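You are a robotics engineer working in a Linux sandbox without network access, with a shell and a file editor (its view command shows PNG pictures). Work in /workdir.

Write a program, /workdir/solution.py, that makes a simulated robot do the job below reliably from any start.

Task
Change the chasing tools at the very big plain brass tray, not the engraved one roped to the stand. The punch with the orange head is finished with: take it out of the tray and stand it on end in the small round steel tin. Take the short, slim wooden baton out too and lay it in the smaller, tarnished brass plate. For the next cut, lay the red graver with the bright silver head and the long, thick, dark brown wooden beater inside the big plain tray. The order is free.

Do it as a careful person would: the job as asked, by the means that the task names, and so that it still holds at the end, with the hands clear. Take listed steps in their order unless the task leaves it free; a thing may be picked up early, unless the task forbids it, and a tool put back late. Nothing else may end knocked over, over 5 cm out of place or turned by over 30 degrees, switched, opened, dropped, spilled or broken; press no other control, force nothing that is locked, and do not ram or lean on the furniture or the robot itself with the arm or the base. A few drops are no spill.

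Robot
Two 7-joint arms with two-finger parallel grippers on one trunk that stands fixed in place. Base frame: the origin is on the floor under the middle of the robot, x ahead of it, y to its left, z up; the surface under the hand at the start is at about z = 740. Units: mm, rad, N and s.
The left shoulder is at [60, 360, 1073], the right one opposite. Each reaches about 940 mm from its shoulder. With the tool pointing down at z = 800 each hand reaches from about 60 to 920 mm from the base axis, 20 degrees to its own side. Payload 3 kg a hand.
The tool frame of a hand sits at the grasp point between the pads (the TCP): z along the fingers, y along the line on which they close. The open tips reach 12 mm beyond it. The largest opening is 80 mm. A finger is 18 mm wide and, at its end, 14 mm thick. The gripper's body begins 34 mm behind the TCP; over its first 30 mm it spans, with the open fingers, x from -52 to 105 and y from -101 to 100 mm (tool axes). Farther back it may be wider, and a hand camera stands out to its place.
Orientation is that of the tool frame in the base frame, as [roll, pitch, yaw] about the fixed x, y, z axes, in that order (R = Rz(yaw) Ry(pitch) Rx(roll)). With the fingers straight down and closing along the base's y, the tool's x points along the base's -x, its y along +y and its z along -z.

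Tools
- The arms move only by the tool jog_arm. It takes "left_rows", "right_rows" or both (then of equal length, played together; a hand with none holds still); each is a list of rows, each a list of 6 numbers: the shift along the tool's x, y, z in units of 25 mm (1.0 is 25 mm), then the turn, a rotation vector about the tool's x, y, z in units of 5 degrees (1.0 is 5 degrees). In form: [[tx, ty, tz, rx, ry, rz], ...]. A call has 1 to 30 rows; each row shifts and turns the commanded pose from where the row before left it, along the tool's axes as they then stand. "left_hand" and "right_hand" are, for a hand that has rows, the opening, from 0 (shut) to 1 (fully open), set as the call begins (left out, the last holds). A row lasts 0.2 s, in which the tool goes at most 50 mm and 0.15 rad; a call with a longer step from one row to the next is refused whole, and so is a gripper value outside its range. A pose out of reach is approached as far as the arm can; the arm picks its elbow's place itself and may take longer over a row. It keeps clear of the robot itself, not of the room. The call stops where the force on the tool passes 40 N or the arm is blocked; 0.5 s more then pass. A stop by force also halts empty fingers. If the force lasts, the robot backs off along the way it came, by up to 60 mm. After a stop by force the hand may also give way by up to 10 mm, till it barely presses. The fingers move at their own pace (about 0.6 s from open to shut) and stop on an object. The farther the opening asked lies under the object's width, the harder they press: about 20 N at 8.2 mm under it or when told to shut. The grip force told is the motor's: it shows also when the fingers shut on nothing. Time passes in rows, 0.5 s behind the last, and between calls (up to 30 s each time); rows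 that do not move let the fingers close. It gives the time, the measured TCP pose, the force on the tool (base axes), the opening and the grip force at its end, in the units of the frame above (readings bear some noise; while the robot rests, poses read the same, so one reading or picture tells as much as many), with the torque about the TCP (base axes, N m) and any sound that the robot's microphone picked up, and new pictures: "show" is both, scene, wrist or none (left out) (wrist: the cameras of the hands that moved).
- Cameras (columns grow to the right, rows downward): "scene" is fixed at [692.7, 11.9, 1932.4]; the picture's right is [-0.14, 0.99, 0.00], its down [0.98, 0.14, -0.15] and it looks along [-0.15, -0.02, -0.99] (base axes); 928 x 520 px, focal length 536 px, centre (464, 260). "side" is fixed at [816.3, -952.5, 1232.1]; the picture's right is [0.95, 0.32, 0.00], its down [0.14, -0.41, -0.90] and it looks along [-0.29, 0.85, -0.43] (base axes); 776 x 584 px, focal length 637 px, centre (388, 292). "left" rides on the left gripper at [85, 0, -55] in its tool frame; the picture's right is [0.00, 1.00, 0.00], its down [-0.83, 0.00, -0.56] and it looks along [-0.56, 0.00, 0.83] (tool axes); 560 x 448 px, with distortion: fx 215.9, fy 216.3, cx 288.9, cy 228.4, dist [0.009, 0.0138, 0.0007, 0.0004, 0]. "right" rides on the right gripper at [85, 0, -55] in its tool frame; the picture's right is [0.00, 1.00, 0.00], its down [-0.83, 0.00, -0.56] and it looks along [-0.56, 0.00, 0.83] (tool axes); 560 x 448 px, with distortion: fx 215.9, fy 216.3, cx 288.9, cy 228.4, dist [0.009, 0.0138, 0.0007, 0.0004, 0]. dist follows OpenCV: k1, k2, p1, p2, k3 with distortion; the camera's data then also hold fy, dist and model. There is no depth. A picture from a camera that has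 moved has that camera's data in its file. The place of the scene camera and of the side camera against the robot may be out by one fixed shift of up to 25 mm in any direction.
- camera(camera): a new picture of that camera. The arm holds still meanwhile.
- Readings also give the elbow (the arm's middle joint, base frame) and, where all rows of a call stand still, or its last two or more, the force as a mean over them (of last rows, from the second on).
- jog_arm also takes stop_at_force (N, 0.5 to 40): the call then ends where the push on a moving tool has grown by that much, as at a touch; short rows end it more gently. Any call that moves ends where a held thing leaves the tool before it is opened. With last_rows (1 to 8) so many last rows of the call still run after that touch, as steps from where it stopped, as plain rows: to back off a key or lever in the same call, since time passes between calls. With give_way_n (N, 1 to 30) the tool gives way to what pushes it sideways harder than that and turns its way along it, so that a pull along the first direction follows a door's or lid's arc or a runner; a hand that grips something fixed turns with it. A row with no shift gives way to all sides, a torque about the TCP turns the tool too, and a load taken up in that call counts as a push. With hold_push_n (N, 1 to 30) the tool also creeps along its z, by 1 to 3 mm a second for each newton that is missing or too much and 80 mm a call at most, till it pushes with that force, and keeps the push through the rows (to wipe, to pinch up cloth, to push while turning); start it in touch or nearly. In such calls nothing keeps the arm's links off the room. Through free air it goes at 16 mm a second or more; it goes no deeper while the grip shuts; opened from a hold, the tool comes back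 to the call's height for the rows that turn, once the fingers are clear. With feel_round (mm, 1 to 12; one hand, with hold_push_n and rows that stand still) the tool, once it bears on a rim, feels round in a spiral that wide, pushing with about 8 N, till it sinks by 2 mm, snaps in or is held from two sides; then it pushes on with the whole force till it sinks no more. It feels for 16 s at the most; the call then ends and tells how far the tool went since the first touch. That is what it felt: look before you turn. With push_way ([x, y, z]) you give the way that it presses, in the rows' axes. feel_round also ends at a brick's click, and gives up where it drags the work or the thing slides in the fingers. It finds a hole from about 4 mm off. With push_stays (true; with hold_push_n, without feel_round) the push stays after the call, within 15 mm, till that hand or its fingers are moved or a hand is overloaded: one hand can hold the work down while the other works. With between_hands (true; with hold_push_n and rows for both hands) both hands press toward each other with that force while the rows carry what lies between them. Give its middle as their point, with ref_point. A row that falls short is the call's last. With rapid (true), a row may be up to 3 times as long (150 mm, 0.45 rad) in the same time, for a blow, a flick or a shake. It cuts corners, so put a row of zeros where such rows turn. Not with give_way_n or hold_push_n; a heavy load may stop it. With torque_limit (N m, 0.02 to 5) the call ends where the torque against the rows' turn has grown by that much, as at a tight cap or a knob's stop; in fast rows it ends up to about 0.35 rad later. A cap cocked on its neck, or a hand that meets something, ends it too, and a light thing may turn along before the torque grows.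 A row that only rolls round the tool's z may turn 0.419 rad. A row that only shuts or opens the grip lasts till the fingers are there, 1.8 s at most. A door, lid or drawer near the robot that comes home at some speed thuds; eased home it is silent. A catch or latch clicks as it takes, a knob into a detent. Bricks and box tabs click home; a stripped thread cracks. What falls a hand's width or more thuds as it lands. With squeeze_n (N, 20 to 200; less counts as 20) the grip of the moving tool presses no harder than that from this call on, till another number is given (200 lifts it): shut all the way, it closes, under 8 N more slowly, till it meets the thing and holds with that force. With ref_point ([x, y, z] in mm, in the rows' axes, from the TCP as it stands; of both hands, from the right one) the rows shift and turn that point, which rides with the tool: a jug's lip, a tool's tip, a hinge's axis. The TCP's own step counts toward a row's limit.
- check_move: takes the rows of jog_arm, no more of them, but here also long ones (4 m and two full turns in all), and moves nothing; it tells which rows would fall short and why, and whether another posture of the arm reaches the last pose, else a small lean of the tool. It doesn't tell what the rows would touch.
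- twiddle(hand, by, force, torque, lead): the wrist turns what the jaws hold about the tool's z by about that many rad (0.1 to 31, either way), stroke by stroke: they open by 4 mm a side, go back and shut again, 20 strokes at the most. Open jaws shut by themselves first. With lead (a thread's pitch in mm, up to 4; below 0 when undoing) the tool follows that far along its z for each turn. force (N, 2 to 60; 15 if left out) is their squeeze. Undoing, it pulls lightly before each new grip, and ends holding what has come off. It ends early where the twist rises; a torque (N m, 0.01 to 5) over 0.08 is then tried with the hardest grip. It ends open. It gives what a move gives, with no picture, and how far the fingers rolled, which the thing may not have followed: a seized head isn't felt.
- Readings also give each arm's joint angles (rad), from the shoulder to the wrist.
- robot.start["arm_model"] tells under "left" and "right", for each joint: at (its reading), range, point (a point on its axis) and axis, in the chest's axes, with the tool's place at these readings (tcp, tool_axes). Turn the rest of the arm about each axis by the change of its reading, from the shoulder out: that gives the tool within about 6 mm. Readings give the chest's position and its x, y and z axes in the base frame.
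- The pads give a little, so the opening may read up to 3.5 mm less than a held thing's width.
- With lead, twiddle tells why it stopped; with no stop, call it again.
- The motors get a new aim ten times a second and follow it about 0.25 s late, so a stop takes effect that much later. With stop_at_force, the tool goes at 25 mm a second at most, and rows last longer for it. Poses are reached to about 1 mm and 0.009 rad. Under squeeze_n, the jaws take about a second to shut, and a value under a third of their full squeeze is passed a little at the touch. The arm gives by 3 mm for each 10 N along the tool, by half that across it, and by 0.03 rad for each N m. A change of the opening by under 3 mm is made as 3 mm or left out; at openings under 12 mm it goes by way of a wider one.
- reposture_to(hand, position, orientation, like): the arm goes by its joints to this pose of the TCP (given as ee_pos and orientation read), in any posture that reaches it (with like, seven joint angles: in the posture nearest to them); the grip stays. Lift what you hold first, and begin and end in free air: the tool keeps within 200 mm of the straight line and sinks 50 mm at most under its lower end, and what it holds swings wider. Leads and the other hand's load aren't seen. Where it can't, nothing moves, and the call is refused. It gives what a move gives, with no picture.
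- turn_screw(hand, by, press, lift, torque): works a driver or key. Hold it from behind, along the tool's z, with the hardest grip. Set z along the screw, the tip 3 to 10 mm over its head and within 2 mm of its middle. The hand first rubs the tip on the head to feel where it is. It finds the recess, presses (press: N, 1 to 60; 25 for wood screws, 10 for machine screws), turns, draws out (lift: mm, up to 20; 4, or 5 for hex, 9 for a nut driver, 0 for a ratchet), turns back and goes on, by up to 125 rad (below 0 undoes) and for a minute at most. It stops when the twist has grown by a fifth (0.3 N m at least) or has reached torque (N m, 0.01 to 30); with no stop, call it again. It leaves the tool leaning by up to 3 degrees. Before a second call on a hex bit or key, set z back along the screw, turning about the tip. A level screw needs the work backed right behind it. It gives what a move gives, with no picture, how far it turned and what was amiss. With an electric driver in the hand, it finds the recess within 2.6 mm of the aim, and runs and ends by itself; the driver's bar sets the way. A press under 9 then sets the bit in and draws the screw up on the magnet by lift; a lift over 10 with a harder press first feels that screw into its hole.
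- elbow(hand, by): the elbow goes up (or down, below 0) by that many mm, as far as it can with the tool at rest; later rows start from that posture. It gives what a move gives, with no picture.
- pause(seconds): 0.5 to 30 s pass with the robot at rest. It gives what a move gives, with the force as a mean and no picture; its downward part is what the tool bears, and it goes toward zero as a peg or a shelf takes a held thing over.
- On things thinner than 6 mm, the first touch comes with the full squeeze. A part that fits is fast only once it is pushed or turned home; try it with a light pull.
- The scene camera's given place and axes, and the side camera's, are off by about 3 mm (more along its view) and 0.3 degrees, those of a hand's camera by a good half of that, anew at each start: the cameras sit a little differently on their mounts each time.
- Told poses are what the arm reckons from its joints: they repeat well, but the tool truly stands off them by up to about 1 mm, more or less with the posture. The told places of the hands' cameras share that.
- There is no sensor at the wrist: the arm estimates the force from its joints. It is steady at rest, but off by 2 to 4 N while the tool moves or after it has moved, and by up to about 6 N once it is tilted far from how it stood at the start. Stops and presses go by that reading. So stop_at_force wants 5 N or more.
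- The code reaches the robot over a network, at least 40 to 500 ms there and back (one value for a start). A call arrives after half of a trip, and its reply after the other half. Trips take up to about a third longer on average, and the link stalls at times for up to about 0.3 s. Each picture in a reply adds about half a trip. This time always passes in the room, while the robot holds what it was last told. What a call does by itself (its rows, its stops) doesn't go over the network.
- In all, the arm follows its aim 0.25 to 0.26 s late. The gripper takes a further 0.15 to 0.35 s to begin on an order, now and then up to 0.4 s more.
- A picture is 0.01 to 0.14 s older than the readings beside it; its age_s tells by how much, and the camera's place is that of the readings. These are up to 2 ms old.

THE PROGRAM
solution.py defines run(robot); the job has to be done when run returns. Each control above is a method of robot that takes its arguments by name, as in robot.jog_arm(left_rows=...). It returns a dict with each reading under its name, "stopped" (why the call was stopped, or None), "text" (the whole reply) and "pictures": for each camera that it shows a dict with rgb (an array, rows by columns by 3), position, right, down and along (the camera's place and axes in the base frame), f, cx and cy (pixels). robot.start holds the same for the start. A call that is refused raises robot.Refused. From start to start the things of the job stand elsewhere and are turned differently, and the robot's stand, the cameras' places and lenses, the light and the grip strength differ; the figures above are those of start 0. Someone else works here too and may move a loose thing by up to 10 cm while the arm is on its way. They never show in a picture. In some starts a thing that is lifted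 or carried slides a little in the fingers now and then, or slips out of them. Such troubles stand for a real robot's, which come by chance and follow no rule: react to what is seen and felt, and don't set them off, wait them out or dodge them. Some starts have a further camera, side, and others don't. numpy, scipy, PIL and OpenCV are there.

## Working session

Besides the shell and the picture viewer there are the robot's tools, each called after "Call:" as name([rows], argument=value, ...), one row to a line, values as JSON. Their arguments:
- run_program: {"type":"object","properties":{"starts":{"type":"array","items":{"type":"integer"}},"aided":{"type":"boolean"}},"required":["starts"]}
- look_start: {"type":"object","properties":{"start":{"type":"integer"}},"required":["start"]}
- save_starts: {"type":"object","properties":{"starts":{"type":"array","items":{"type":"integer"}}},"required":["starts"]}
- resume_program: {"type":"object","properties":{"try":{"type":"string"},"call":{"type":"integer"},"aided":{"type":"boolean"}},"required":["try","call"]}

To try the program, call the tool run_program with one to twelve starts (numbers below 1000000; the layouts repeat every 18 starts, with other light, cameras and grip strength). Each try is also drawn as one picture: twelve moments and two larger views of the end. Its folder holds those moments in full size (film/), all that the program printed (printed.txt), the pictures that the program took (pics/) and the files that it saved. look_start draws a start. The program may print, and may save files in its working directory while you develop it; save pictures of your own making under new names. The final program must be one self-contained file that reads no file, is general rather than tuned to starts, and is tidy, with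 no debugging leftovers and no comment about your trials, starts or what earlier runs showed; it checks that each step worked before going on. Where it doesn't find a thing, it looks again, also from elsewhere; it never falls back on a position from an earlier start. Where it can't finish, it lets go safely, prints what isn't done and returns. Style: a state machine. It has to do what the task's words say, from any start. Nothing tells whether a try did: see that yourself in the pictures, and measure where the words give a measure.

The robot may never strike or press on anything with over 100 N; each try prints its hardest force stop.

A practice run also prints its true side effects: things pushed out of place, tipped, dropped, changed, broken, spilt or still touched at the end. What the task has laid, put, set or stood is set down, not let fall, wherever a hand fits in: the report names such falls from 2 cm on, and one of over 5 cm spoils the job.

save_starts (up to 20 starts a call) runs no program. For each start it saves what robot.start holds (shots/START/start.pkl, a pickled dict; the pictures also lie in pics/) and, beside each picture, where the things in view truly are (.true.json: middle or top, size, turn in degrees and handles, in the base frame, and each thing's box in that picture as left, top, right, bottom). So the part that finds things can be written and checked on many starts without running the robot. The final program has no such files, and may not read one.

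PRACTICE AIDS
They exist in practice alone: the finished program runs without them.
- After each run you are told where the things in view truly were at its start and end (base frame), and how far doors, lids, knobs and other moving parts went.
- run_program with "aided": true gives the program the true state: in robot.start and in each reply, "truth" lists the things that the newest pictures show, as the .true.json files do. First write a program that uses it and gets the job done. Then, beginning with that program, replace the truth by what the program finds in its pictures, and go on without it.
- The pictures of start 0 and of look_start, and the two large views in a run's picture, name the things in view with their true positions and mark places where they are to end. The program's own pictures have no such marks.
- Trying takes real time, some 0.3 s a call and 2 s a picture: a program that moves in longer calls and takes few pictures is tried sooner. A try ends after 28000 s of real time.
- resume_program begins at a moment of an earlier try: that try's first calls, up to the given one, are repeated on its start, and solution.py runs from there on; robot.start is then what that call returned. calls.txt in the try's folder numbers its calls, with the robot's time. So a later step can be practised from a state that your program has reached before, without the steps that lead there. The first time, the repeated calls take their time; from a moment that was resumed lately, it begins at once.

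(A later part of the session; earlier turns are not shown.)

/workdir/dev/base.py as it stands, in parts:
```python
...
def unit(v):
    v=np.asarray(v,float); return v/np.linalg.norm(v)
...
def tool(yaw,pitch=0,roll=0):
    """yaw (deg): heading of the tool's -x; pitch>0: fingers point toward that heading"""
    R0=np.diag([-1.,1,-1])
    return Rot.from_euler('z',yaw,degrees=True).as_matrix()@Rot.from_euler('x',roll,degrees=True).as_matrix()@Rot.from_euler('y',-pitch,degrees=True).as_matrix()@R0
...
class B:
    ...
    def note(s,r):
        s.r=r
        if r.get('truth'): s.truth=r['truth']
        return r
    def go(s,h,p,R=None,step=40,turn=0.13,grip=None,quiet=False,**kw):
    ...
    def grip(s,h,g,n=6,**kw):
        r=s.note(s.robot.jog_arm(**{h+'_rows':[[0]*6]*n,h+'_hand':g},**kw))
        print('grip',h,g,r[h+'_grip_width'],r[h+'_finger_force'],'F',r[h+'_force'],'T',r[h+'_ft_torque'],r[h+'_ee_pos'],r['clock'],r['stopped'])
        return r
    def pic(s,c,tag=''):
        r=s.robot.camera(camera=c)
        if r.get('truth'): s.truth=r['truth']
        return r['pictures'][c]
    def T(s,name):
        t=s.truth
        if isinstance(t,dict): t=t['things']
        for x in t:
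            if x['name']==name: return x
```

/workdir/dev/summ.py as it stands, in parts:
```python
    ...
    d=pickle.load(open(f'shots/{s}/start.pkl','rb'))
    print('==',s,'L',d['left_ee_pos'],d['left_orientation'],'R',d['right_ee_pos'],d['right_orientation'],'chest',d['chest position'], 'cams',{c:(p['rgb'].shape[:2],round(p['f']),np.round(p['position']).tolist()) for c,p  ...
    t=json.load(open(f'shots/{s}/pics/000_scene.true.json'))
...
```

View /workdir/v/a.png

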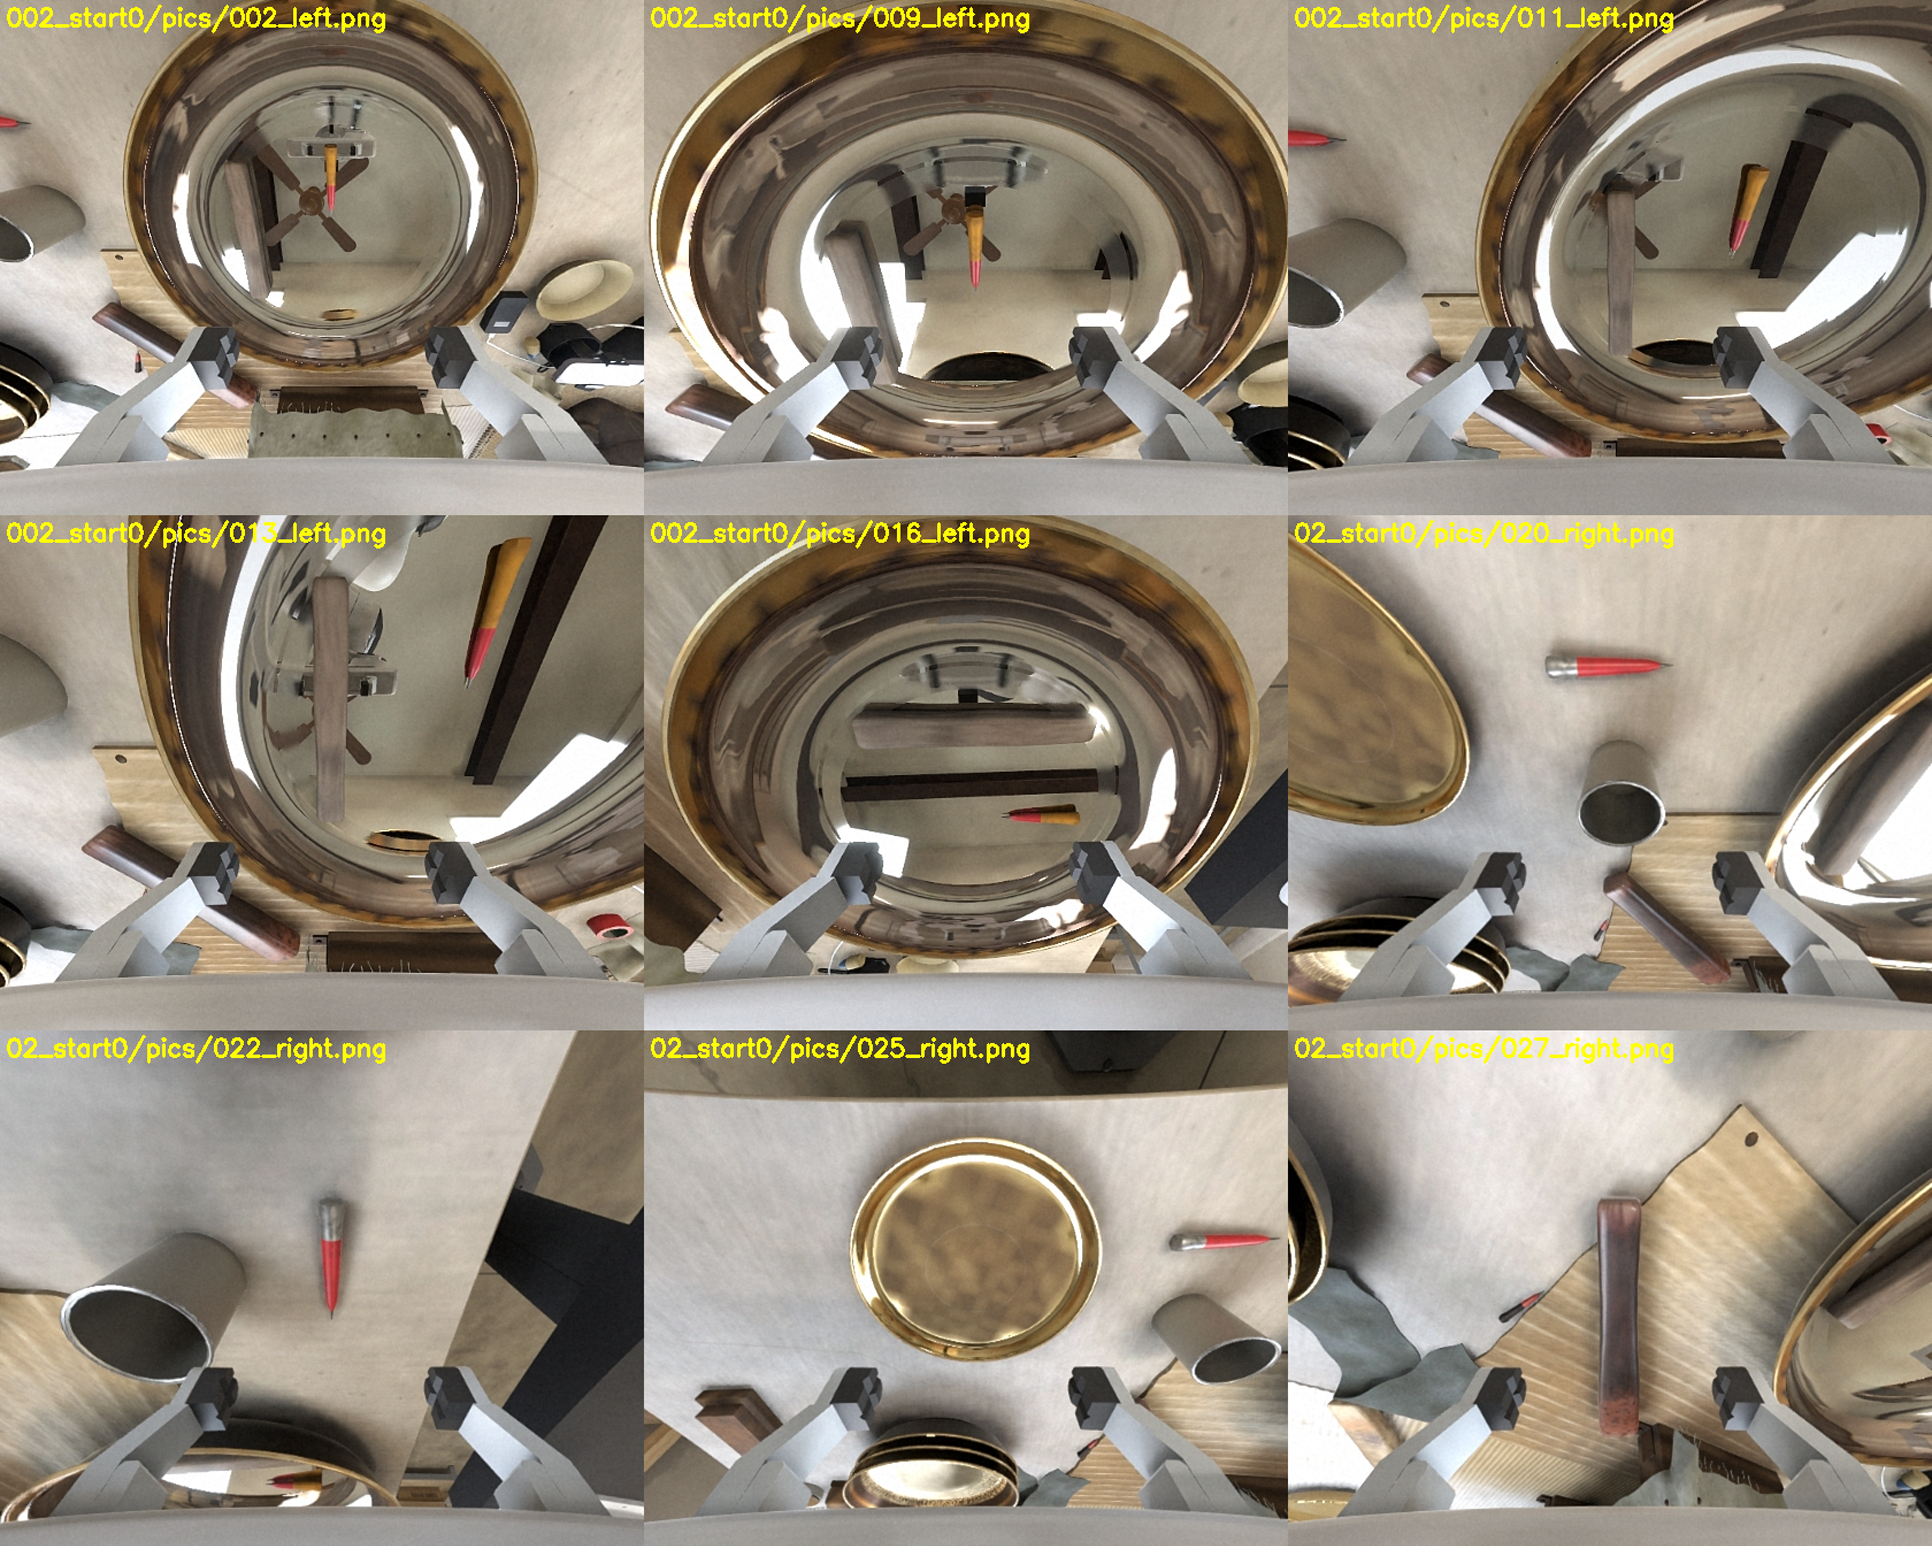

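View /workdir/v/b.png

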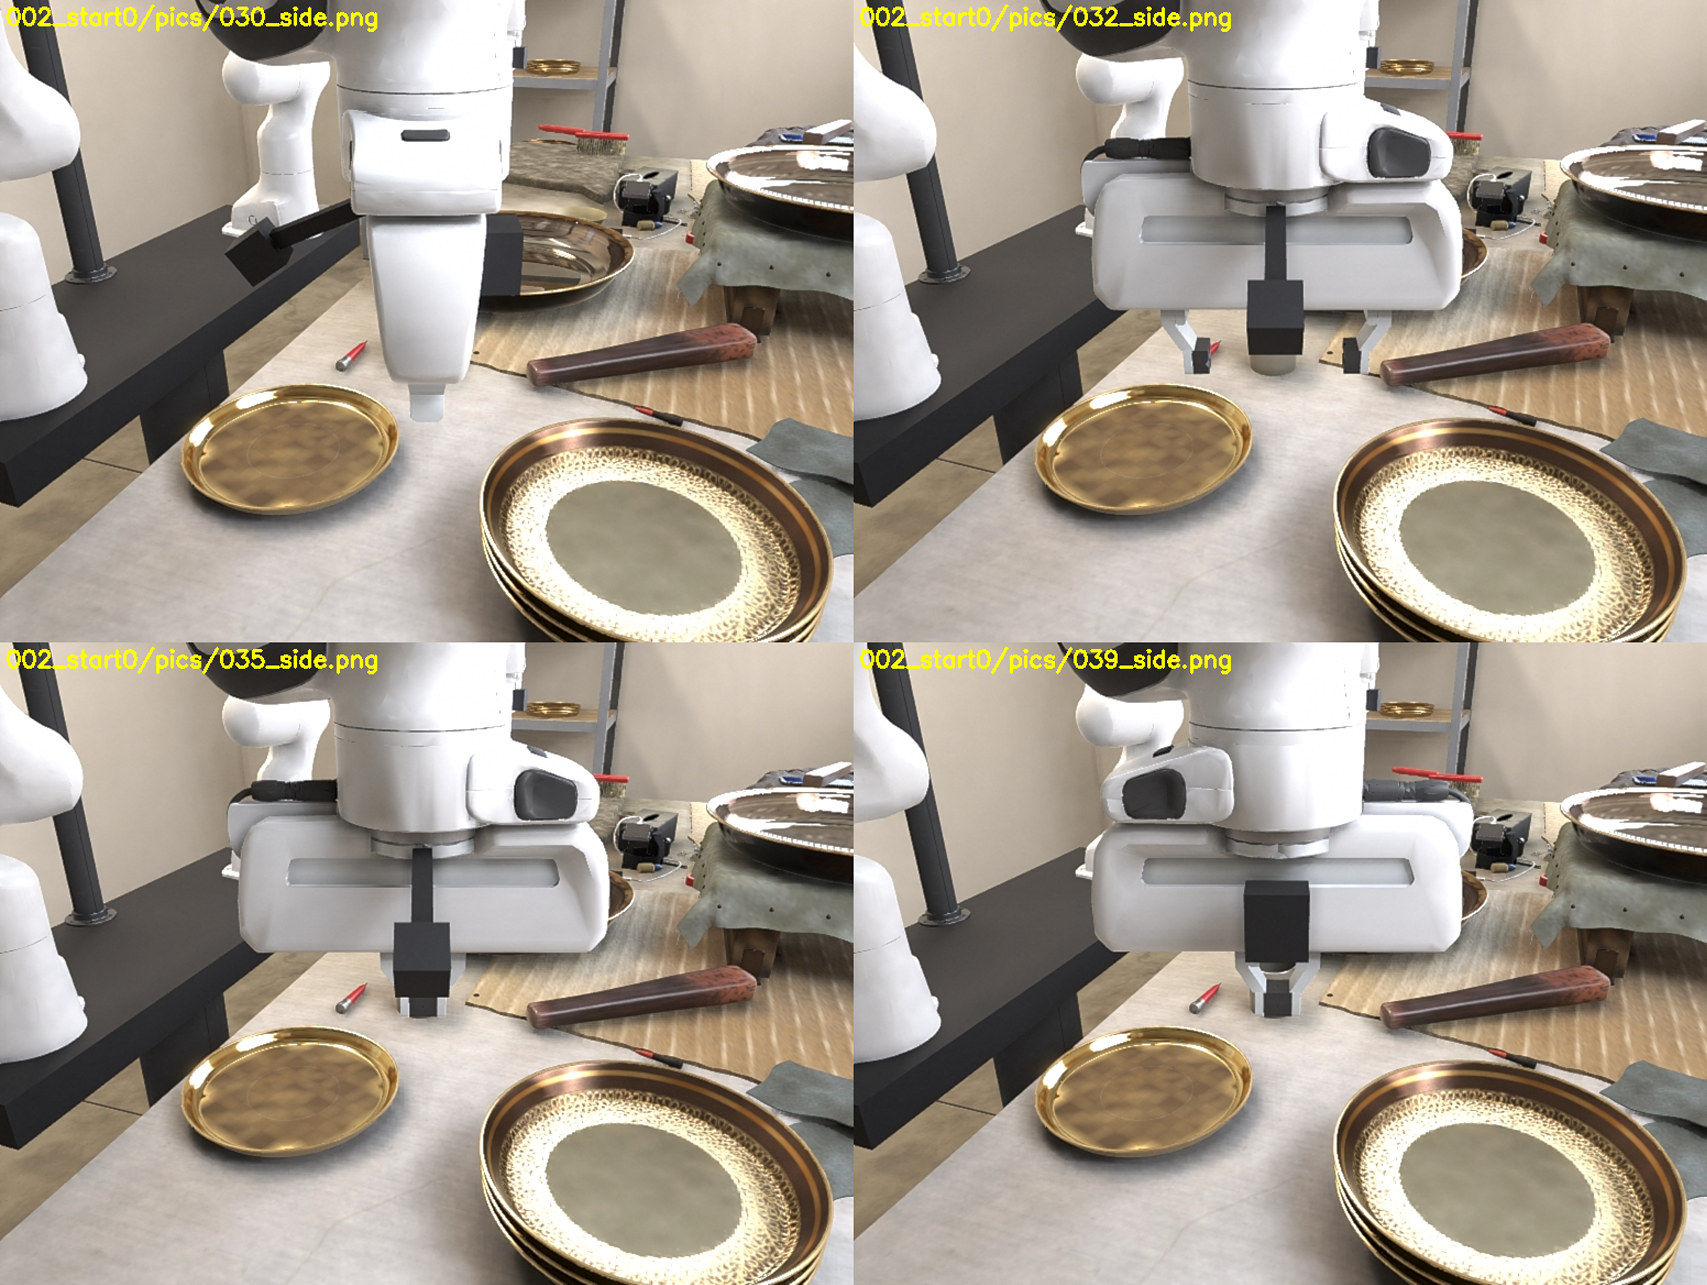

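```bash
cd /workdir; cat > dev/geo.py <<'E'
import sys; sys.path.insert(0,'dev')
from base import *
P='runs/002_start0/pics/'
out=[]
for f,yaw in (('030',19),('035',109),('039',-71)):
    c=json.load(open(P+f+'_side.json')); im=cv2.imread(P+f+'_side.png')
    R=tool(yaw); p=np.array([700,-600,1029.])
    A=np.array([c['right'],c['down'],c['along']])
    # resample on the tool's mid plane facing the camera
    a=np.arange(-130,130,0.33); z=np.arange(-200,30,0.33)
    aa,zz=np.meshgrid(a,z)
    L=np.stack([aa,0*aa,zz],-1) if f=='030' else np.stack([0*aa,aa,zz],-1)
    X=(L@R.T+p-c['position'])@A.T
    u=c['f']*X[...,0]/X[...,2]+c['cx']; v=c['f']*X[...,1]/X[...,2]+c['cy']
    o=cv2.remap(im,u.astype('f4'),v.astype('f4'),cv2.INTER_CUBIC)
    for t in range(-120,130,20):
        x=int((t+130)/0.33); cv2.line(o,(x,0),(x,o.shape[0]),(0,255,0) if t else (0,0,255),1); cv2.putText(o,str(t),(x+2,12),0,0.4,(255,0,0))
    for t in range(-180,30,20):
        y=int((t+200)/0.33); cv2.line(o,(0,y),(o.shape[1],y),(0,255,0) if t else (0,0,255),1); cv2.putText(o,str(t),(2,y-2),0,0.4,(255,0,0))
    out.append(o)
cv2.imwrite('v/a.png',np.hstack([out[0],out[2]]))
E
python3 dev/geo.py
cat > dev/e2.py <<'E'
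def run(robot):
    b=B(robot)
    def show(n):
        b.pic('side'); t=b.T(n); print('   ',t)
    def weigh(h):
        r=b.note(robot.pause(seconds=1)); print('   pause F',r[h+'_force'],'T',r[h+'_ft_torque'],r[h+'_ee_pos'],r[h+'_orientation'],r[h+'_grip_width'],r[h+'_finger_force'])
    b.go('left',[450,450,1080],tool(0))
    u=np.array([np.cos(np.radians(35)),np.sin(np.radians(35)),0])
    for s in (25,-15,-55):
        b.pic('scene'); t=b.T('dark wooden beater'); c=np.array(t['centre']); yaw=t['yaw']
        u=np.array([np.cos(np.radians(yaw)),np.sin(np.radians(yaw)),0])
        R=tool(yaw,25)
        g=c+s*u; g[2]=767
        b.go('right',g+[-20,-14,90],R,grip=1)
        b.go('right',g,R,step=20)
        weigh('right')
        b.grip('right',0); weigh('right')
        b.go('right',g+[-10,-7,40],R,step=10); weigh('right'); show('dark wooden beater'); b.pic('right')
        b.note(robot.pause(seconds=3)); show('dark wooden beater')
        b.go('right',g,R,step=10); weigh('right')
        b.grip('right',1)
        b.go('right',g+[-20,-14,90],R)
E
cat dev/base.py dev/e2.py > solution.py
```

```text
(no output)
```

Call:
run_program(starts=[1], aided=true)

```text
start 1: the program ran to its end; ended at 71 s after 49 calls; force stops 2, the hardest at 40 N; side effects: none; picture: runs/003_start1/film.png
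truly, at the start (base frame, mm): orange-headed punch middle [438.0, 240.0, 751.0], turned -90.0 degrees; punch tin middle [505.0, -101.0, 775.0], turned 22.0 degrees; short wooden baton middle [510.0, 130.0, 760.0], turned 0.0 degrees; tarnished brass plate middle [390.0, -340.0, 751.0], turned 167.0 degrees; red graver middle [380.0, -129.0, 745.0], turned 0.0 degrees; big blank tray middle [514.0, 240.0, 775.0], turned -90.0 degrees; dark wooden beater middle [776.0, -39.0, 766.0], turned 35.0 degrees; black footed tray middle [796.0, -444.0, 799.0], turned 0.0 degrees; black footed tray middle [797.0, -442.0, 782.0], turned -45.0 degrees; black-headed punch middle [802.0, -155.0, 744.0], turned 70.0 degrees; black footed tray middle [798.0, -440.0, 765.0], turned -90.0 degrees; power bank middle [661.0, 536.0, 749.0], turned -180.0 degrees
truly, at the end (base frame, mm): orange-headed punch middle [438.0, 240.0, 751.0], turned -90.0 degrees; punch tin middle [505.0, -101.0, 775.0], turned 22.0 degrees; short wooden baton middle [510.0, 130.0, 760.0], turned 0.0 degrees; tarnished brass plate middle [390.0, -340.0, 751.0], turned 167.0 degrees; red graver middle [380.0, -129.0, 745.0], turned 0.0 degrees; big blank tray middle [514.0, 240.0, 775.0], turned -90.0 degrees; dark wooden beater middle [777.0, -37.0, 766.0], turned 35.0 degrees; black-headed punch middle [802.0, -155.0, 744.0], turned 70.0 degrees; grey buffing rag middle [981.0, -256.0, 748.0], its own corners [[953.0, -238.0, 741.0], [867.0, -400.0, 750.0], [934.0, -220.0, 744.0], [959.0, -113.0, 747.0]], 88% lying open; black footed tray middle [796.0, -444.0, 799.0], turned 0.0 degrees; black footed tray middle [797.0, -442.0, 782.0], turned -45.0 degrees; black footed tray middle [798.0, -440.0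, 765.0], turned -90.0 degrees; power bank middle [661.0, 536.0, 749.0], turned -180.0 degrees; cream plastic dish middle [603.0, 623.0, 753.0], turned -90.0 degrees; phone clamp jaw middle [692.0, 668.0, 817.0], slid to -0.1 (shut 0.0, open 18.0); power bank plug middle [711.0, 536.0, 749.0], turned -178.0 degrees
truly, parts that move: phone clamp jaw slides from 0 (shut) to 18 (open) mm: -0.1 at the start, -0.1 to -0.1 on the way, -0.1 at the end
: [767.0, -44.0, 802.0], 'size': [333.0, 60.0, 40.0], 'yaw': 35.0, 'tilt': 1, 'foot_top_z': [779.0, 824.0]}
go right [764.71 -45.6  767.  ] err [-0.01  0.2   3.4 ] rot err 0.012 F [-0.6, -2.1, -3.3] T [0.03, 0.12, 0.1] w 45.5 t 43.1 None q [0.25, 0.998, 0.187, 1.501, -0.15, 0.244, -0.154]
   pause F [1.9, 0.3, 2.7] T [-0.14, 0.32, -0.02] [764.9, -45.3, 770.1] [3.14, 0.429, -2.531] 45.5 24.5
grip right 1 79.9 0.0 F [-0.2, -2.1, 0.4] T [0.09, 0.05, 0.1] [764.7, -45.5, 770.1] 47.6 None
go right [744.71 -59.6  857.  ] err [-1.31 -0.2  -2.7 ] rot err 0.007 F [0.5, 1.3, 1.8] T [-0.1, 0.27, -0.13] w 79.9 t 48.9 None q [0.194, 0.757, 0.229, 1.717, -0.136, 0.257, -0.159]
go right [711.95 -82.55 857.  ] err [ 0.55 -0.35  0.1 ] rot err 0.008 F [0.2, 0.3, 0.7] T [0.12, 0.19, 0.01] w 79.9 t 50.0 None q [0.166, 0.661, 0.23, 1.885, -0.138, 0.188, -0.162]
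go right [731.95 -68.55 767.  ] err [0.95 1.05 1.8 ] rot err 0.009 F [0.8, -1.4, 3.6] T [-0.3, 0.28, 0.28] w 79.9 t 51.5 None q [0.216, 0.909, 0.19, 1.693, -0.152, 0.14, -0.162]
   pause F [-0.7, -1.8, 4.9] T [-0.36, 0.39, 0.19] [732.7, -67.4, 768.6] [3.14, 0.426, -2.527] 79.9 0.0
grip right 0 43.6 24.8 F [-2.3, -1.3, 5.5] T [-0.42, 0.26, 0.03] [732.6, -67.2, 768.7] 55.3 None
   pause F [-2.4, -0.9, 6.0] T [-0.43, 0.27, 0.15] [732.6, -67.2, 768.7] [3.14, 0.426, -2.525] 43.6 25.3
go right [721.95 -75.55 807.  ] err [-1.15 -0.55 -2.9 ] rot err 0.010 F [-0.4, -1.0, -4.3] T [-0.14, 0.41, -0.07] w 43.6 t 58.4 None q [0.194, 0.798, 0.206, 1.806, -0.147, 0.12, -0.157]
   pause F [-1.3, -1.2, -3.8] T [-0.14, 0.31, -0.03] [720.9, -76.0, 805.0] [3.14, 0.445, -2.536] 43.6 25.7
    {'name': 'dark wooden beater', 'centre': [766.0, -45.0, 796.0], 'size': [333.0, 60.0, 40.0], 'yaw': 34.0, 'tilt': 1, 'foot_top_z': [772.0, 820.0]}
    {'name': 'dark wooden beater', 'centre': [766.0, -45.0, 796.0], 'size': [333.0, 60.0, 40.0], 'yaw': 34.0, 'tilt': 1, 'foot_top_z': [772.0, 820.0]}
go right [731.95 -68.55 767.  ] err [0.15 0.15 6.  ] rot err 0.027 F [-5.6, -2.6, 6.3] T [0.08, -0.1, -0.02] w 43.6 t 65.3 None q [0.209, 0.902, 0.195, 1.717, -0.155, 0.091, -0.168]
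   pause F [-4.6, -2.1, 5.6] T [0.09, -0.02, 0.01] [732.1, -68.4, 773.0] [3.142, 0.463, -2.527] 43.6 25.3
grip right 1 79.9 0.1 F [-0.8, 0.2, -0.9] T [0.01, 0.08, -0.06] [732.0, -68.7, 772.9] 69.9 None
go right [711.95 -82.55 857.  ] err [ 2.35  0.75 -5.7 ] rot err 0.027 F [-1.0, -1.4, -0.5] T [0.19, 0.1, -0.09] w 79.9 t 71.0 None q [0.175, 0.675, 0.225, 1.861, -0.134, 0.222, -0.157]
```

View /workdir/v/a.png

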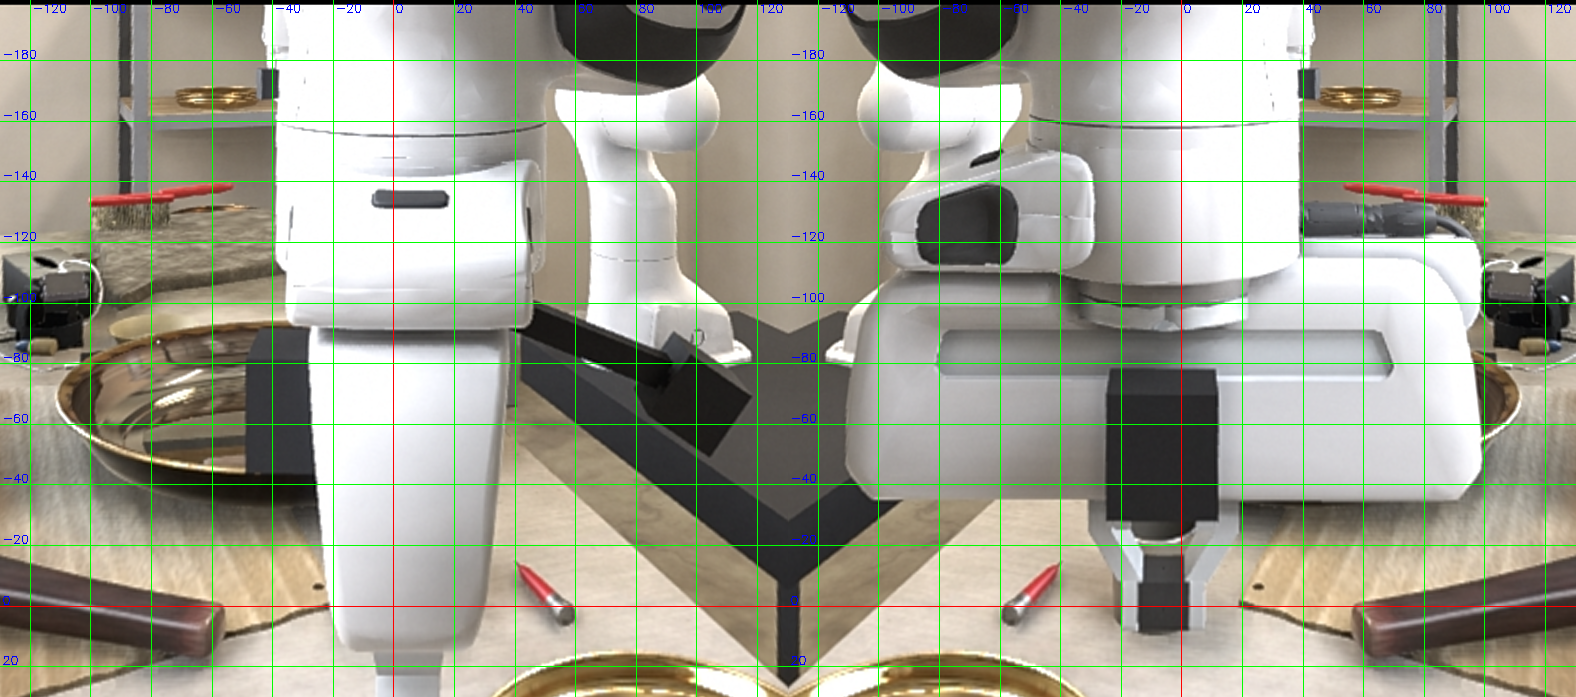

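```bash
cd /workdir; cut -c1-230 runs/003_start1/printed.txt; ls runs/003_start1/pics
```

```text
go left [ 450.  450. 1080.] err [-0.4  0.5 -0.5] rot err 0.003 F [0.5, -0.1, 0.2] T [0.05, 0.0, 0.07] w 79.9 t 1.9 None q [-0.073, -0.464, -0.145, 2.515, -0.07, 1.086, -0.171]
go right [776.48 -38.66 857.  ] err [-0.18 -0.04 -0.1 ] rot err 0.004 F [-0.1, -0.7, -1.0] T [0.03, -0.06, 0.03] w 79.9 t 4.5 None q [0.23, 0.853, 0.218, 1.518, -0.14, 0.365, -0.148]
go right [796.48 -24.66 767.  ] err [-0.28 -0.74  3.8 ] rot err 0.014 F [-1.8, -0.7, 2.0] T [0.04, 0.05, -0.01] w 79.9 t 6.3 stopped in row 5 (right hand): the force on the tool passed its limit at 40 N (the readings are from afte
   pause F [-1.8, -0.7, 0.9] T [0.1, -0.03, 0.0] [796.1, -25.5, 771.0] [3.14, 0.424, -2.534] 79.9 0.1
grip right 0 49.8 24.8 F [-3.5, -2.8, 3.1] T [0.17, 0.02, 0.04] [796.0, -25.5, 771.8] 10.4 None
   pause F [-3.3, -2.7, 3.1] T [0.18, 0.02, 0.04] [796.0, -25.5, 771.8] [3.138, 0.426, -2.532] 49.8 25.0
go right [786.48 -31.66 807.  ] err [ 0.12 -0.64 -0.3 ] rot err 0.002 F [-1.6, -1.1, -4.5] T [0.13, -0.08, -0.13] w 49.8 t 13.3 None q [0.257, 0.99, 0.197, 1.41, -0.148, 0.328, -0.15]
   pause F [-1.6, -1.1, -5.1] T [0.14, -0.08, -0.11] [786.8, -31.9, 806.2] [3.142, 0.44, -2.532] 49.8 25.3
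    {'name': 'dark wooden beater', 'centre': [767.0, -45.0, 800.0], 'size': [333.0, 60.0, 40.0], 'yaw': 35.0, 'tilt': 1, 'foot_top_z': [777.0, 823.0]}
    {'name': 'dark wooden beater', 'centre': [767.0, -45.0, 800.0], 'size': [333.0, 60.0, 40.0], 'yaw': 35.0, 'tilt': 1, 'foot_top_z': [777.0, 823.0]}
go right [796.48 -24.66 767.  ] err [-0.18  0.66  4.5 ] rot err 0.010 F [-0.2, -0.5, 3.7] T [-0.4, 0.44, -0.04] w 49.8 t 20.3 None q [0.279, 1.11, 0.187, 1.274, -0.15, 0.354, -0.152]
   pause F [0.2, -0.4, 3.5] T [-0.35, 0.44, 0.02] [796.3, -24.0, 771.5] [3.141, 0.426, -2.531] 49.8 24.5
grip right 1 79.9 0.0 F [-1.1, 0.2, -0.9] T [-0.1, -0.12, -0.09] [796.2, -23.9, 771.6] 25.3 None
go right [776.48 -38.66 857.  ] err [-0.08 -0.54 -4.8 ] rot err 0.008 F [-0.2, 0.6, -1.2] T [-0.02, -0.04, -0.01] w 79.9 t 26.4 None q [0.232, 0.86, 0.215, 1.524, -0.14, 0.34, -0.15]
go right [744.71 -59.6  857.  ] err [-0.81 -0.6   0.7 ] rot err 0.003 F [-0.5, 0.9, -1.0] T [-0.06, -0.01, -0.01] w 79.9 t 27.6 None q [0.199, 0.749, 0.222, 1.717, -0.138, 0.265, -0.152]
go right [764.71 -45.6  767.  ] err [-0.11  0.1   3.5 ] rot err 0.008 F [-1.5, -0.4, 1.4] T [-0.1, 0.09, -0.01] w 79.9 t 29.3 stopped in row 5 (right hand): the force on the tool passed its limit at 40 N (the readings are from aft
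   pause F [-1.8, -0.9, 0.8] T [-0.03, 0.04, 0.0] [764.7, -45.5, 770.8] [3.141, 0.431, -2.531] 79.9 0.1
grip right 0 45.5 24.6 F [-2.0, -0.7, -0.4] T [0.03, -0.06, -0.02] [764.5, -45.8, 770.7] 33.0 None
   pause F [-2.0, -0.8, -0.3] T [0.06, -0.09, -0.03] [764.5, -45.8, 770.7] [-3.141, 0.428, -2.532] 45.5 24.4
go right [754.71 -52.6  807.  ] err [-0.01 -0.3  -0.6 ] rot err 0.006 F [-1.3, -0.2, -4.8] T [-0.03, 0.09, -0.02] w 45.5 t 36.1 None q [0.227, 0.887, 0.201, 1.611, -0.147, 0.239, -0.152]
   pause F [-1.1, 0.0, -4.4] T [-0.08, 0.17, -0.07] [754.7, -52.8, 806.2] [-3.138, 0.443, -2.53] 45.5 25.1
    {'name': 'dark wooden beater', 'centre': [767.0, -44.0, 802.0], 'size': [333.0, 60.0, 40.0], 'yaw': 35.0, 'tilt': 1, 'foot_top_z': [779.0, 824.0]}
    {'name': 'dark wooden beater', 'centre': [767.0, -44.0, 802.0], 'size': [333.0, 60.0, 40.0], 'yaw': 35.0, 'tilt': 1, 'foot_top_z': [779.0, 824.0]}
go right [764.71 -45.6  767.  ] err [-0.01  0.2   3.4 ] rot err 0.012 F [-0.6, -2.1, -3.3] T [0.03, 0.12, 0.1] w 45.5 t 43.1 None q [0.25, 0.998, 0.187, 1.501, -0.15, 0.244, -0.154]
   pause F [1.9, 0.3, 2.7] T [-0.14, 0.32, -0.02] [764.9, -45.3, 770.1] [3.14, 0.429, -2.531] 45.5 24.5
grip right 1 79.9 0.0 F [-0.2, -2.1, 0.4] T [0.09, 0.05, 0.1] [764.7, -45.5, 770.1] 47.6 None
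go right [744.71 -59.6  857.  ] err [-1.31 -0.2  -2.7 ] rot err 0.007 F [0.5, 1.3, 1.8] T [-0.1, 0.27, -0.13] w 79.9 t 48.9 None q [0.194, 0.757, 0.229, 1.717, -0.136, 0.257, -0.159]
go right [711.95 -82.55 857.  ] err [ 0.55 -0.35  0.1 ] rot err 0.008 F [0.2, 0.3, 0.7] T [0.12, 0.19, 0.01] w 79.9 t 50.0 None q [0.166, 0.661, 0.23, 1.885, -0.138, 0.188, -0.162]
go right [731.95 -68.55 767.  ] err [0.95 1.05 1.8 ] rot err 0.009 F [0.8, -1.4, 3.6] T [-0.3, 0.28, 0.28] w 79.9 t 51.5 None q [0.216, 0.909, 0.19, 1.693, -0.152, 0.14, -0.162]
   pause F [-0.7, -1.8, 4.9] T [-0.36, 0.39, 0.19] [732.7, -67.4, 768.6] [3.14, 0.426, -2.527] 79.9 0.0
grip right 0 43.6 24.8 F [-2.3, -1.3, 5.5] T [-0.42, 0.26, 0.03] [732.6, -67.2, 768.7] 55.3 None
   pause F [-2.4, -0.9, 6.0] T [-0.43, 0.27, 0.15] [732.6, -67.2, 768.7] [3.14, 0.426, -2.525] 43.6 25.3
go right [721.95 -75.55 807.  ] err [-1.15 -0.55 -2.9 ] rot err 0.010 F [-0.4, -1.0, -4.3] T [-0.14, 0.41, -0.07] w 43.6 t 58.4 None q [0.194, 0.798, 0.206, 1.806, -0.147, 0.12, -0.157]
   pause F [-1.3, -1.2, -3.8] T [-0.14, 0.31, -0.03] [720.9, -76.0, 805.0] [3.14, 0.445, -2.536] 43.6 25.7
    {'name': 'dark wooden beater', 'centre': [766.0, -45.0, 796.0], 'size': [333.0, 60.0, 40.0], 'yaw': 34.0, 'tilt': 1, 'foot_top_z': [772.0, 820.0]}
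    {'name': 'dark wooden beater', 'centre': [766.0, -45.0, 796.0], 'size': [333.0, 60.0, 40.0], 'yaw': 34.0, 'tilt': 1, 'foot_top_z': [772.0, 820.0]}
go right [731.95 -68.55 767.  ] err [0.15 0.15 6.  ] rot err 0.027 F [-5.6, -2.6, 6.3] T [0.08, -0.1, -0.02] w 43.6 t 65.3 None q [0.209, 0.902, 0.195, 1.717, -0.155, 0.091, -0.168]
   pause F [-4.6, -2.1, 5.6] T [0.09, -0.02, 0.01] [732.1, -68.4, 773.0] [3.142, 0.463, -2.527] 43.6 25.3
grip right 1 79.9 0.1 F [-0.8, 0.2, -0.9] T [0.01, 0.08, -0.06] [732.0, -68.7, 772.9] 69.9 None
go right [711.95 -82.55 857.  ] err [ 2.35  0.75 -5.7 ] rot err 0.027 F [-1.0, -1.4, -0.5] T [0.19, 0.1, -0.09] w 79.9 t 71.0 None q [0.175, 0.675, 0.225, 1.861, -0.134, 0.222, -0.157]
000_left.json
000_left.png
000_right.json
000_right.png
000_scene.json
000_scene.png
000_side.json
000_side.png
002_scene.json
002_scene.png
012_side.json
012_side.png
013_right.json
013_right.png
016_side.json
016_side.png
022_scene.json
022_scene.png
031_side.json
031_side.png
032_right.json
032_right.png
035_side.json
035_side.png
041_scene.json
041_scene.png
050_side.json
050_side.png
051_right.json
051_right.png
054_side.json
054_side.png
```

View /workdir/runs/003_start1/film.png

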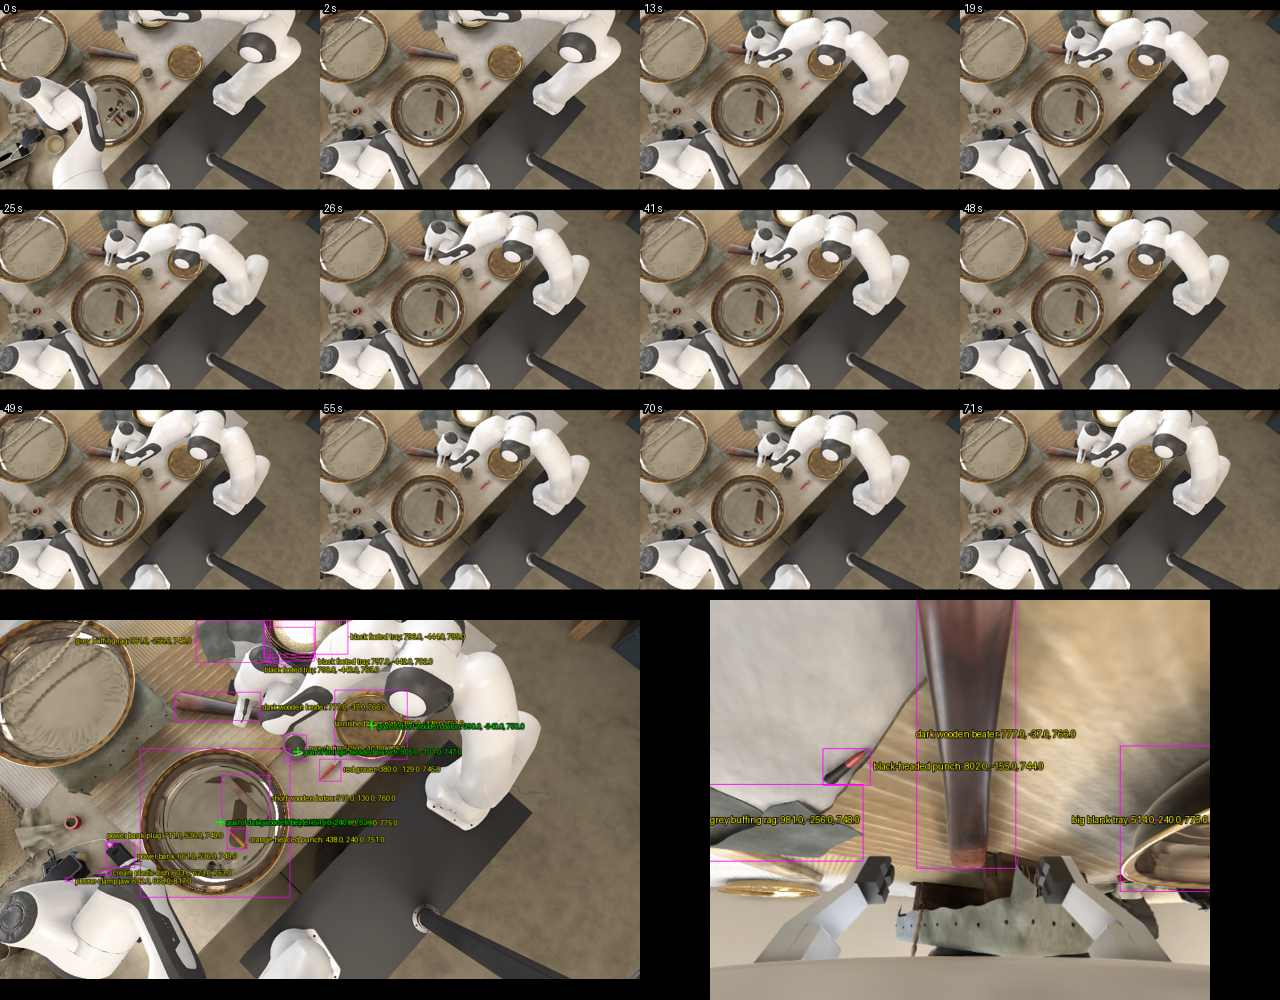

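```bash
cd /workdir; cat > dev/e3.py <<'E'
def run(robot):
    b=B(robot)
    def show(n):
        b.pic('side'); t=b.T(n); print('   ',t)
    def weigh(h):
        r=b.note(robot.pause(seconds=1)); print('   pause F',r[h+'_force'],'T',r[h+'_ft_torque'],r[h+'_ee_pos'],r[h+'_orientation'],r[h+'_grip_width'],r[h+'_finger_force'])
    b.go('left',[450,450,1080],tool(0))
    for s in (-10,-30,-50,-80):
        b.pic('scene'); t=b.T('dark wooden beater'); c=np.array(t['centre']); yaw=t['yaw']
        u=np.array([np.cos(np.radians(yaw)),np.sin(np.radians(yaw)),0])
        R=tool(yaw,0)
        g=c+s*u; g[2]=762
        print('== s',s)
        b.go('right',g+[-20,-14,60],R,grip=1,quiet=True)
        b.go('right',g,R,step=20,quiet=True)
        b.grip('right',0,n=5)
        b.go('right',g+[0,0,40],R,step=10); weigh('right'); show('dark wooden beater')
        b.note(robot.pause(seconds=5)); show('dark wooden beater')
        b.go('right',g+[-40,0,40],R,step=40,quiet=True); b.go('right',g+[0,0,40],R,step=40,quiet=True); show('dark wooden beater')
        b.go('right',g,R,step=10)
        b.grip('right',1,n=4)
        b.go('right',g+[-20,-14,60],R,quiet=True)
E
cat dev/base.py dev/e3.py > solution.py
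cat > dev/kin.py <<'E'
import sys; sys.path.insert(0,'dev')
from base import *
class Arm:
    def __init__(s,m,chest=(0,0,1073)):
        s.at=np.array(m['at']); s.lim=np.array(m['range']); s.pt=np.array(m['point'])+chest; s.ax=np.array([unit(a) for a in m['axis']])
        s.tcp=np.array(m['tcp'])+chest; s.R=Rot.from_matrix(np.array(m['tool_axes']).T).as_matrix()
    def fk(s,q):
        R=np.eye(3); t=np.zeros(3); P=[];A=[]
        for i in range(7):
            P.append(R@s.pt[i]+t); A.append(R@s.ax[i])
            Ri=cv2.Rodrigues(s.ax[i]*(q[i]-s.at[i]))[0]
            t=t+R@(s.pt[i]-Ri@s.pt[i]); R=R@Ri
        return R@s.tcp+t,R@s.R,np.array(P),np.array(A)
    def ik(s,p,R,q=None,lim=None,it=60):
        q=np.array(s.at if q is None else q,float); lim=s.lim if lim is None else lim
        for _ in range(it):
            p0,R0,P,A=s.fk(q)
            e=np.r_[(p-p0)/300,cv2.Rodrigues(R@R0.T)[0].ravel()]
            if np.linalg.norm(e)<5e-4: return q,0
            J=np.vstack([np.cross(A,p0-P).T/300,A.T])
            for k in range(3):
                dq=J.T@np.linalg.solve(J@J.T+1e-3*np.eye(6),e)
                bad=((q<=lim[:,0])&(dq<0))|((q>=lim[:,1])&(dq>0))
                if not bad.any(): break
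                J[:,bad]=0
            q=np.clip(q+dq*min(1,0.3/np.abs(dq).max()),lim[:,0],lim[:,1])
        return q,np.linalg.norm(e)*300
if __name__=='__main__':
    d=pickle.load(open('shots/0/start.pkl','rb'))
    arms={h:Arm(d['arm_model'][h]) for h in ('left','right')}
    print(arms['left'].fk([0.45, 0.258, -0.017, 2.217, 0.002, 0.668, 2.004])[:2])
    print(arms['right'].fk([0.279, 1.11, 0.187, 1.274, -0.15, 0.354, -0.152])[:2])
    u=np.array([np.cos(np.radians(35)),np.sin(np.radians(35)),0])
    def stretch(h,p,R):
        sh=np.array([60,360 if h=='left' else -360,1073]); w=p-210*R[:,2]-sh
        a=w@R[:,2]; r=np.linalg.norm(w-a*R[:,2]); return np.hypot(a,r-88)
    for dx,dy in ((-50,0),(-50,50),(-50,100),(0,0),(0,50),(0,100),(0,150),(50,50),(50,100)):
        c=np.array([826+dx,-39+dy,764.]); t=np.array([564+dx,240+dy,770.])
        o=[]
        for h in ('left','right'):
            for pitch,roll in ((0,0),(18,0),(30,0))+(((18,-12),(30,-12)) if h=='left' else ()):
                R=tool(35,pitch,roll)
                ss=[s for s in range(30,-160,-2) if stretch(h,c+s*u,R)<712]
                o.append('%s p%d r%d: %4s'%(h[0],pitch,roll,ss[0] if ss else '-'))
        az=np.degrees(np.arctan2(t[1]+360,t[0]-60)); v=np.array([np.cos(np.radians(az)),np.sin(np.radians(az)),0])
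        for pitch in (18,30):
            ss=[s for s in range(30,-160,-2) if stretch('right',t+s*v,tool(az,pitch))<712]
            o.append('r-place p%d: %4s'%(pitch,ss[0]))
        print((dx,dy),' | '.join(o))
E
python3 dev/kin.py
```

```text
(array([559.69, 129.49, 899.65]), array([[ 0., -1.,  0.],
       [-1., -0.,  0.],
       [-0., -0., -1.]]))
(array([796.55, -23.98, 771.55]), array([[-0.75, -0.57,  0.34],
       [-0.52,  0.82,  0.24],
       [-0.41, -0.  , -0.91]]))
(-50, 0) l p0 r0:  -68 | l p18 r0:  -12 | l p30 r0:   16 | l p18 r-12:   30 | l p30 r-12:   30 | r p0 r0:    8 | r p18 r0:   30 | r p30 r0:   30 | r-place p18:   30 | r-place p30:   30
(-50, 50) l p0 r0:   -8 | l p18 r0:   30 | l p30 r0:   30 | l p18 r-12:   30 | l p30 r-12:   30 | r p0 r0:  -14 | r p18 r0:   30 | r p30 r0:   30 | r-place p18:   30 | r-place p30:   30
(-50, 100) l p0 r0:   30 | l p18 r0:   30 | l p30 r0:   30 | l p18 r-12:   30 | l p30 r-12:   30 | r p0 r0:  -38 | r p18 r0:   16 | r p30 r0:   30 | r-place p18:   14 | r-place p30:   30
(0, 0) l p0 r0:    - | l p18 r0: -140 | l p30 r0: -116 | l p18 r-12:  -40 | l p30 r-12:  -24 | r p0 r0:  -40 | r p18 r0:   16 | r p30 r0:   30 | r-place p18:   30 | r-place p30:   30
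(0, 50) l p0 r0: -108 | l p18 r0:  -52 | l p30 r0:  -24 | l p18 r-12:   14 | l p30 r-12:   30 | r p0 r0:  -60 | r p18 r0:   -6 | r p30 r0:   20 | r-place p18:   26 | r-place p30:   30
(0, 100) l p0 r0:  -56 | l p18 r0:    0 | l p30 r0:   28 | l p18 r-12:   30 | l p30 r-12:   30 | r p0 r0:  -82 | r p18 r0:  -28 | r p30 r0:   -4 | r-place p18:  -16 | r-place p30:   10
(0, 150) l p0 r0:  -22 | l p18 r0:   30 | l p30 r0:   30 | l p18 r-12:   30 | l p30 r-12:   30 | r p0 r0: -108 | r p18 r0:  -54 | r p30 r0:  -28 | r-place p18:  -56 | r-place p30:  -30
(50, 50) l p0 r0:    - | l p18 r0:    - | l p30 r0: -142 | l p18 r-12:  -82 | l p30 r-12:  -64 | r p0 r0: -106 | r p18 r0:  -52 | r p30 r0:  -26 | r-place p18:   -6 | r-place p30:   18
(50, 100) l p0 r0: -150 | l p18 r0:  -96 | l p30 r0:  -68 | l p18 r-12:  -34 | l p30 r-12:  -16 | r p0 r0: -128 | r p18 r0:  -74 | r p30 r0:  -48 | r-place p18:  -46 | r-place p30:  -20
```

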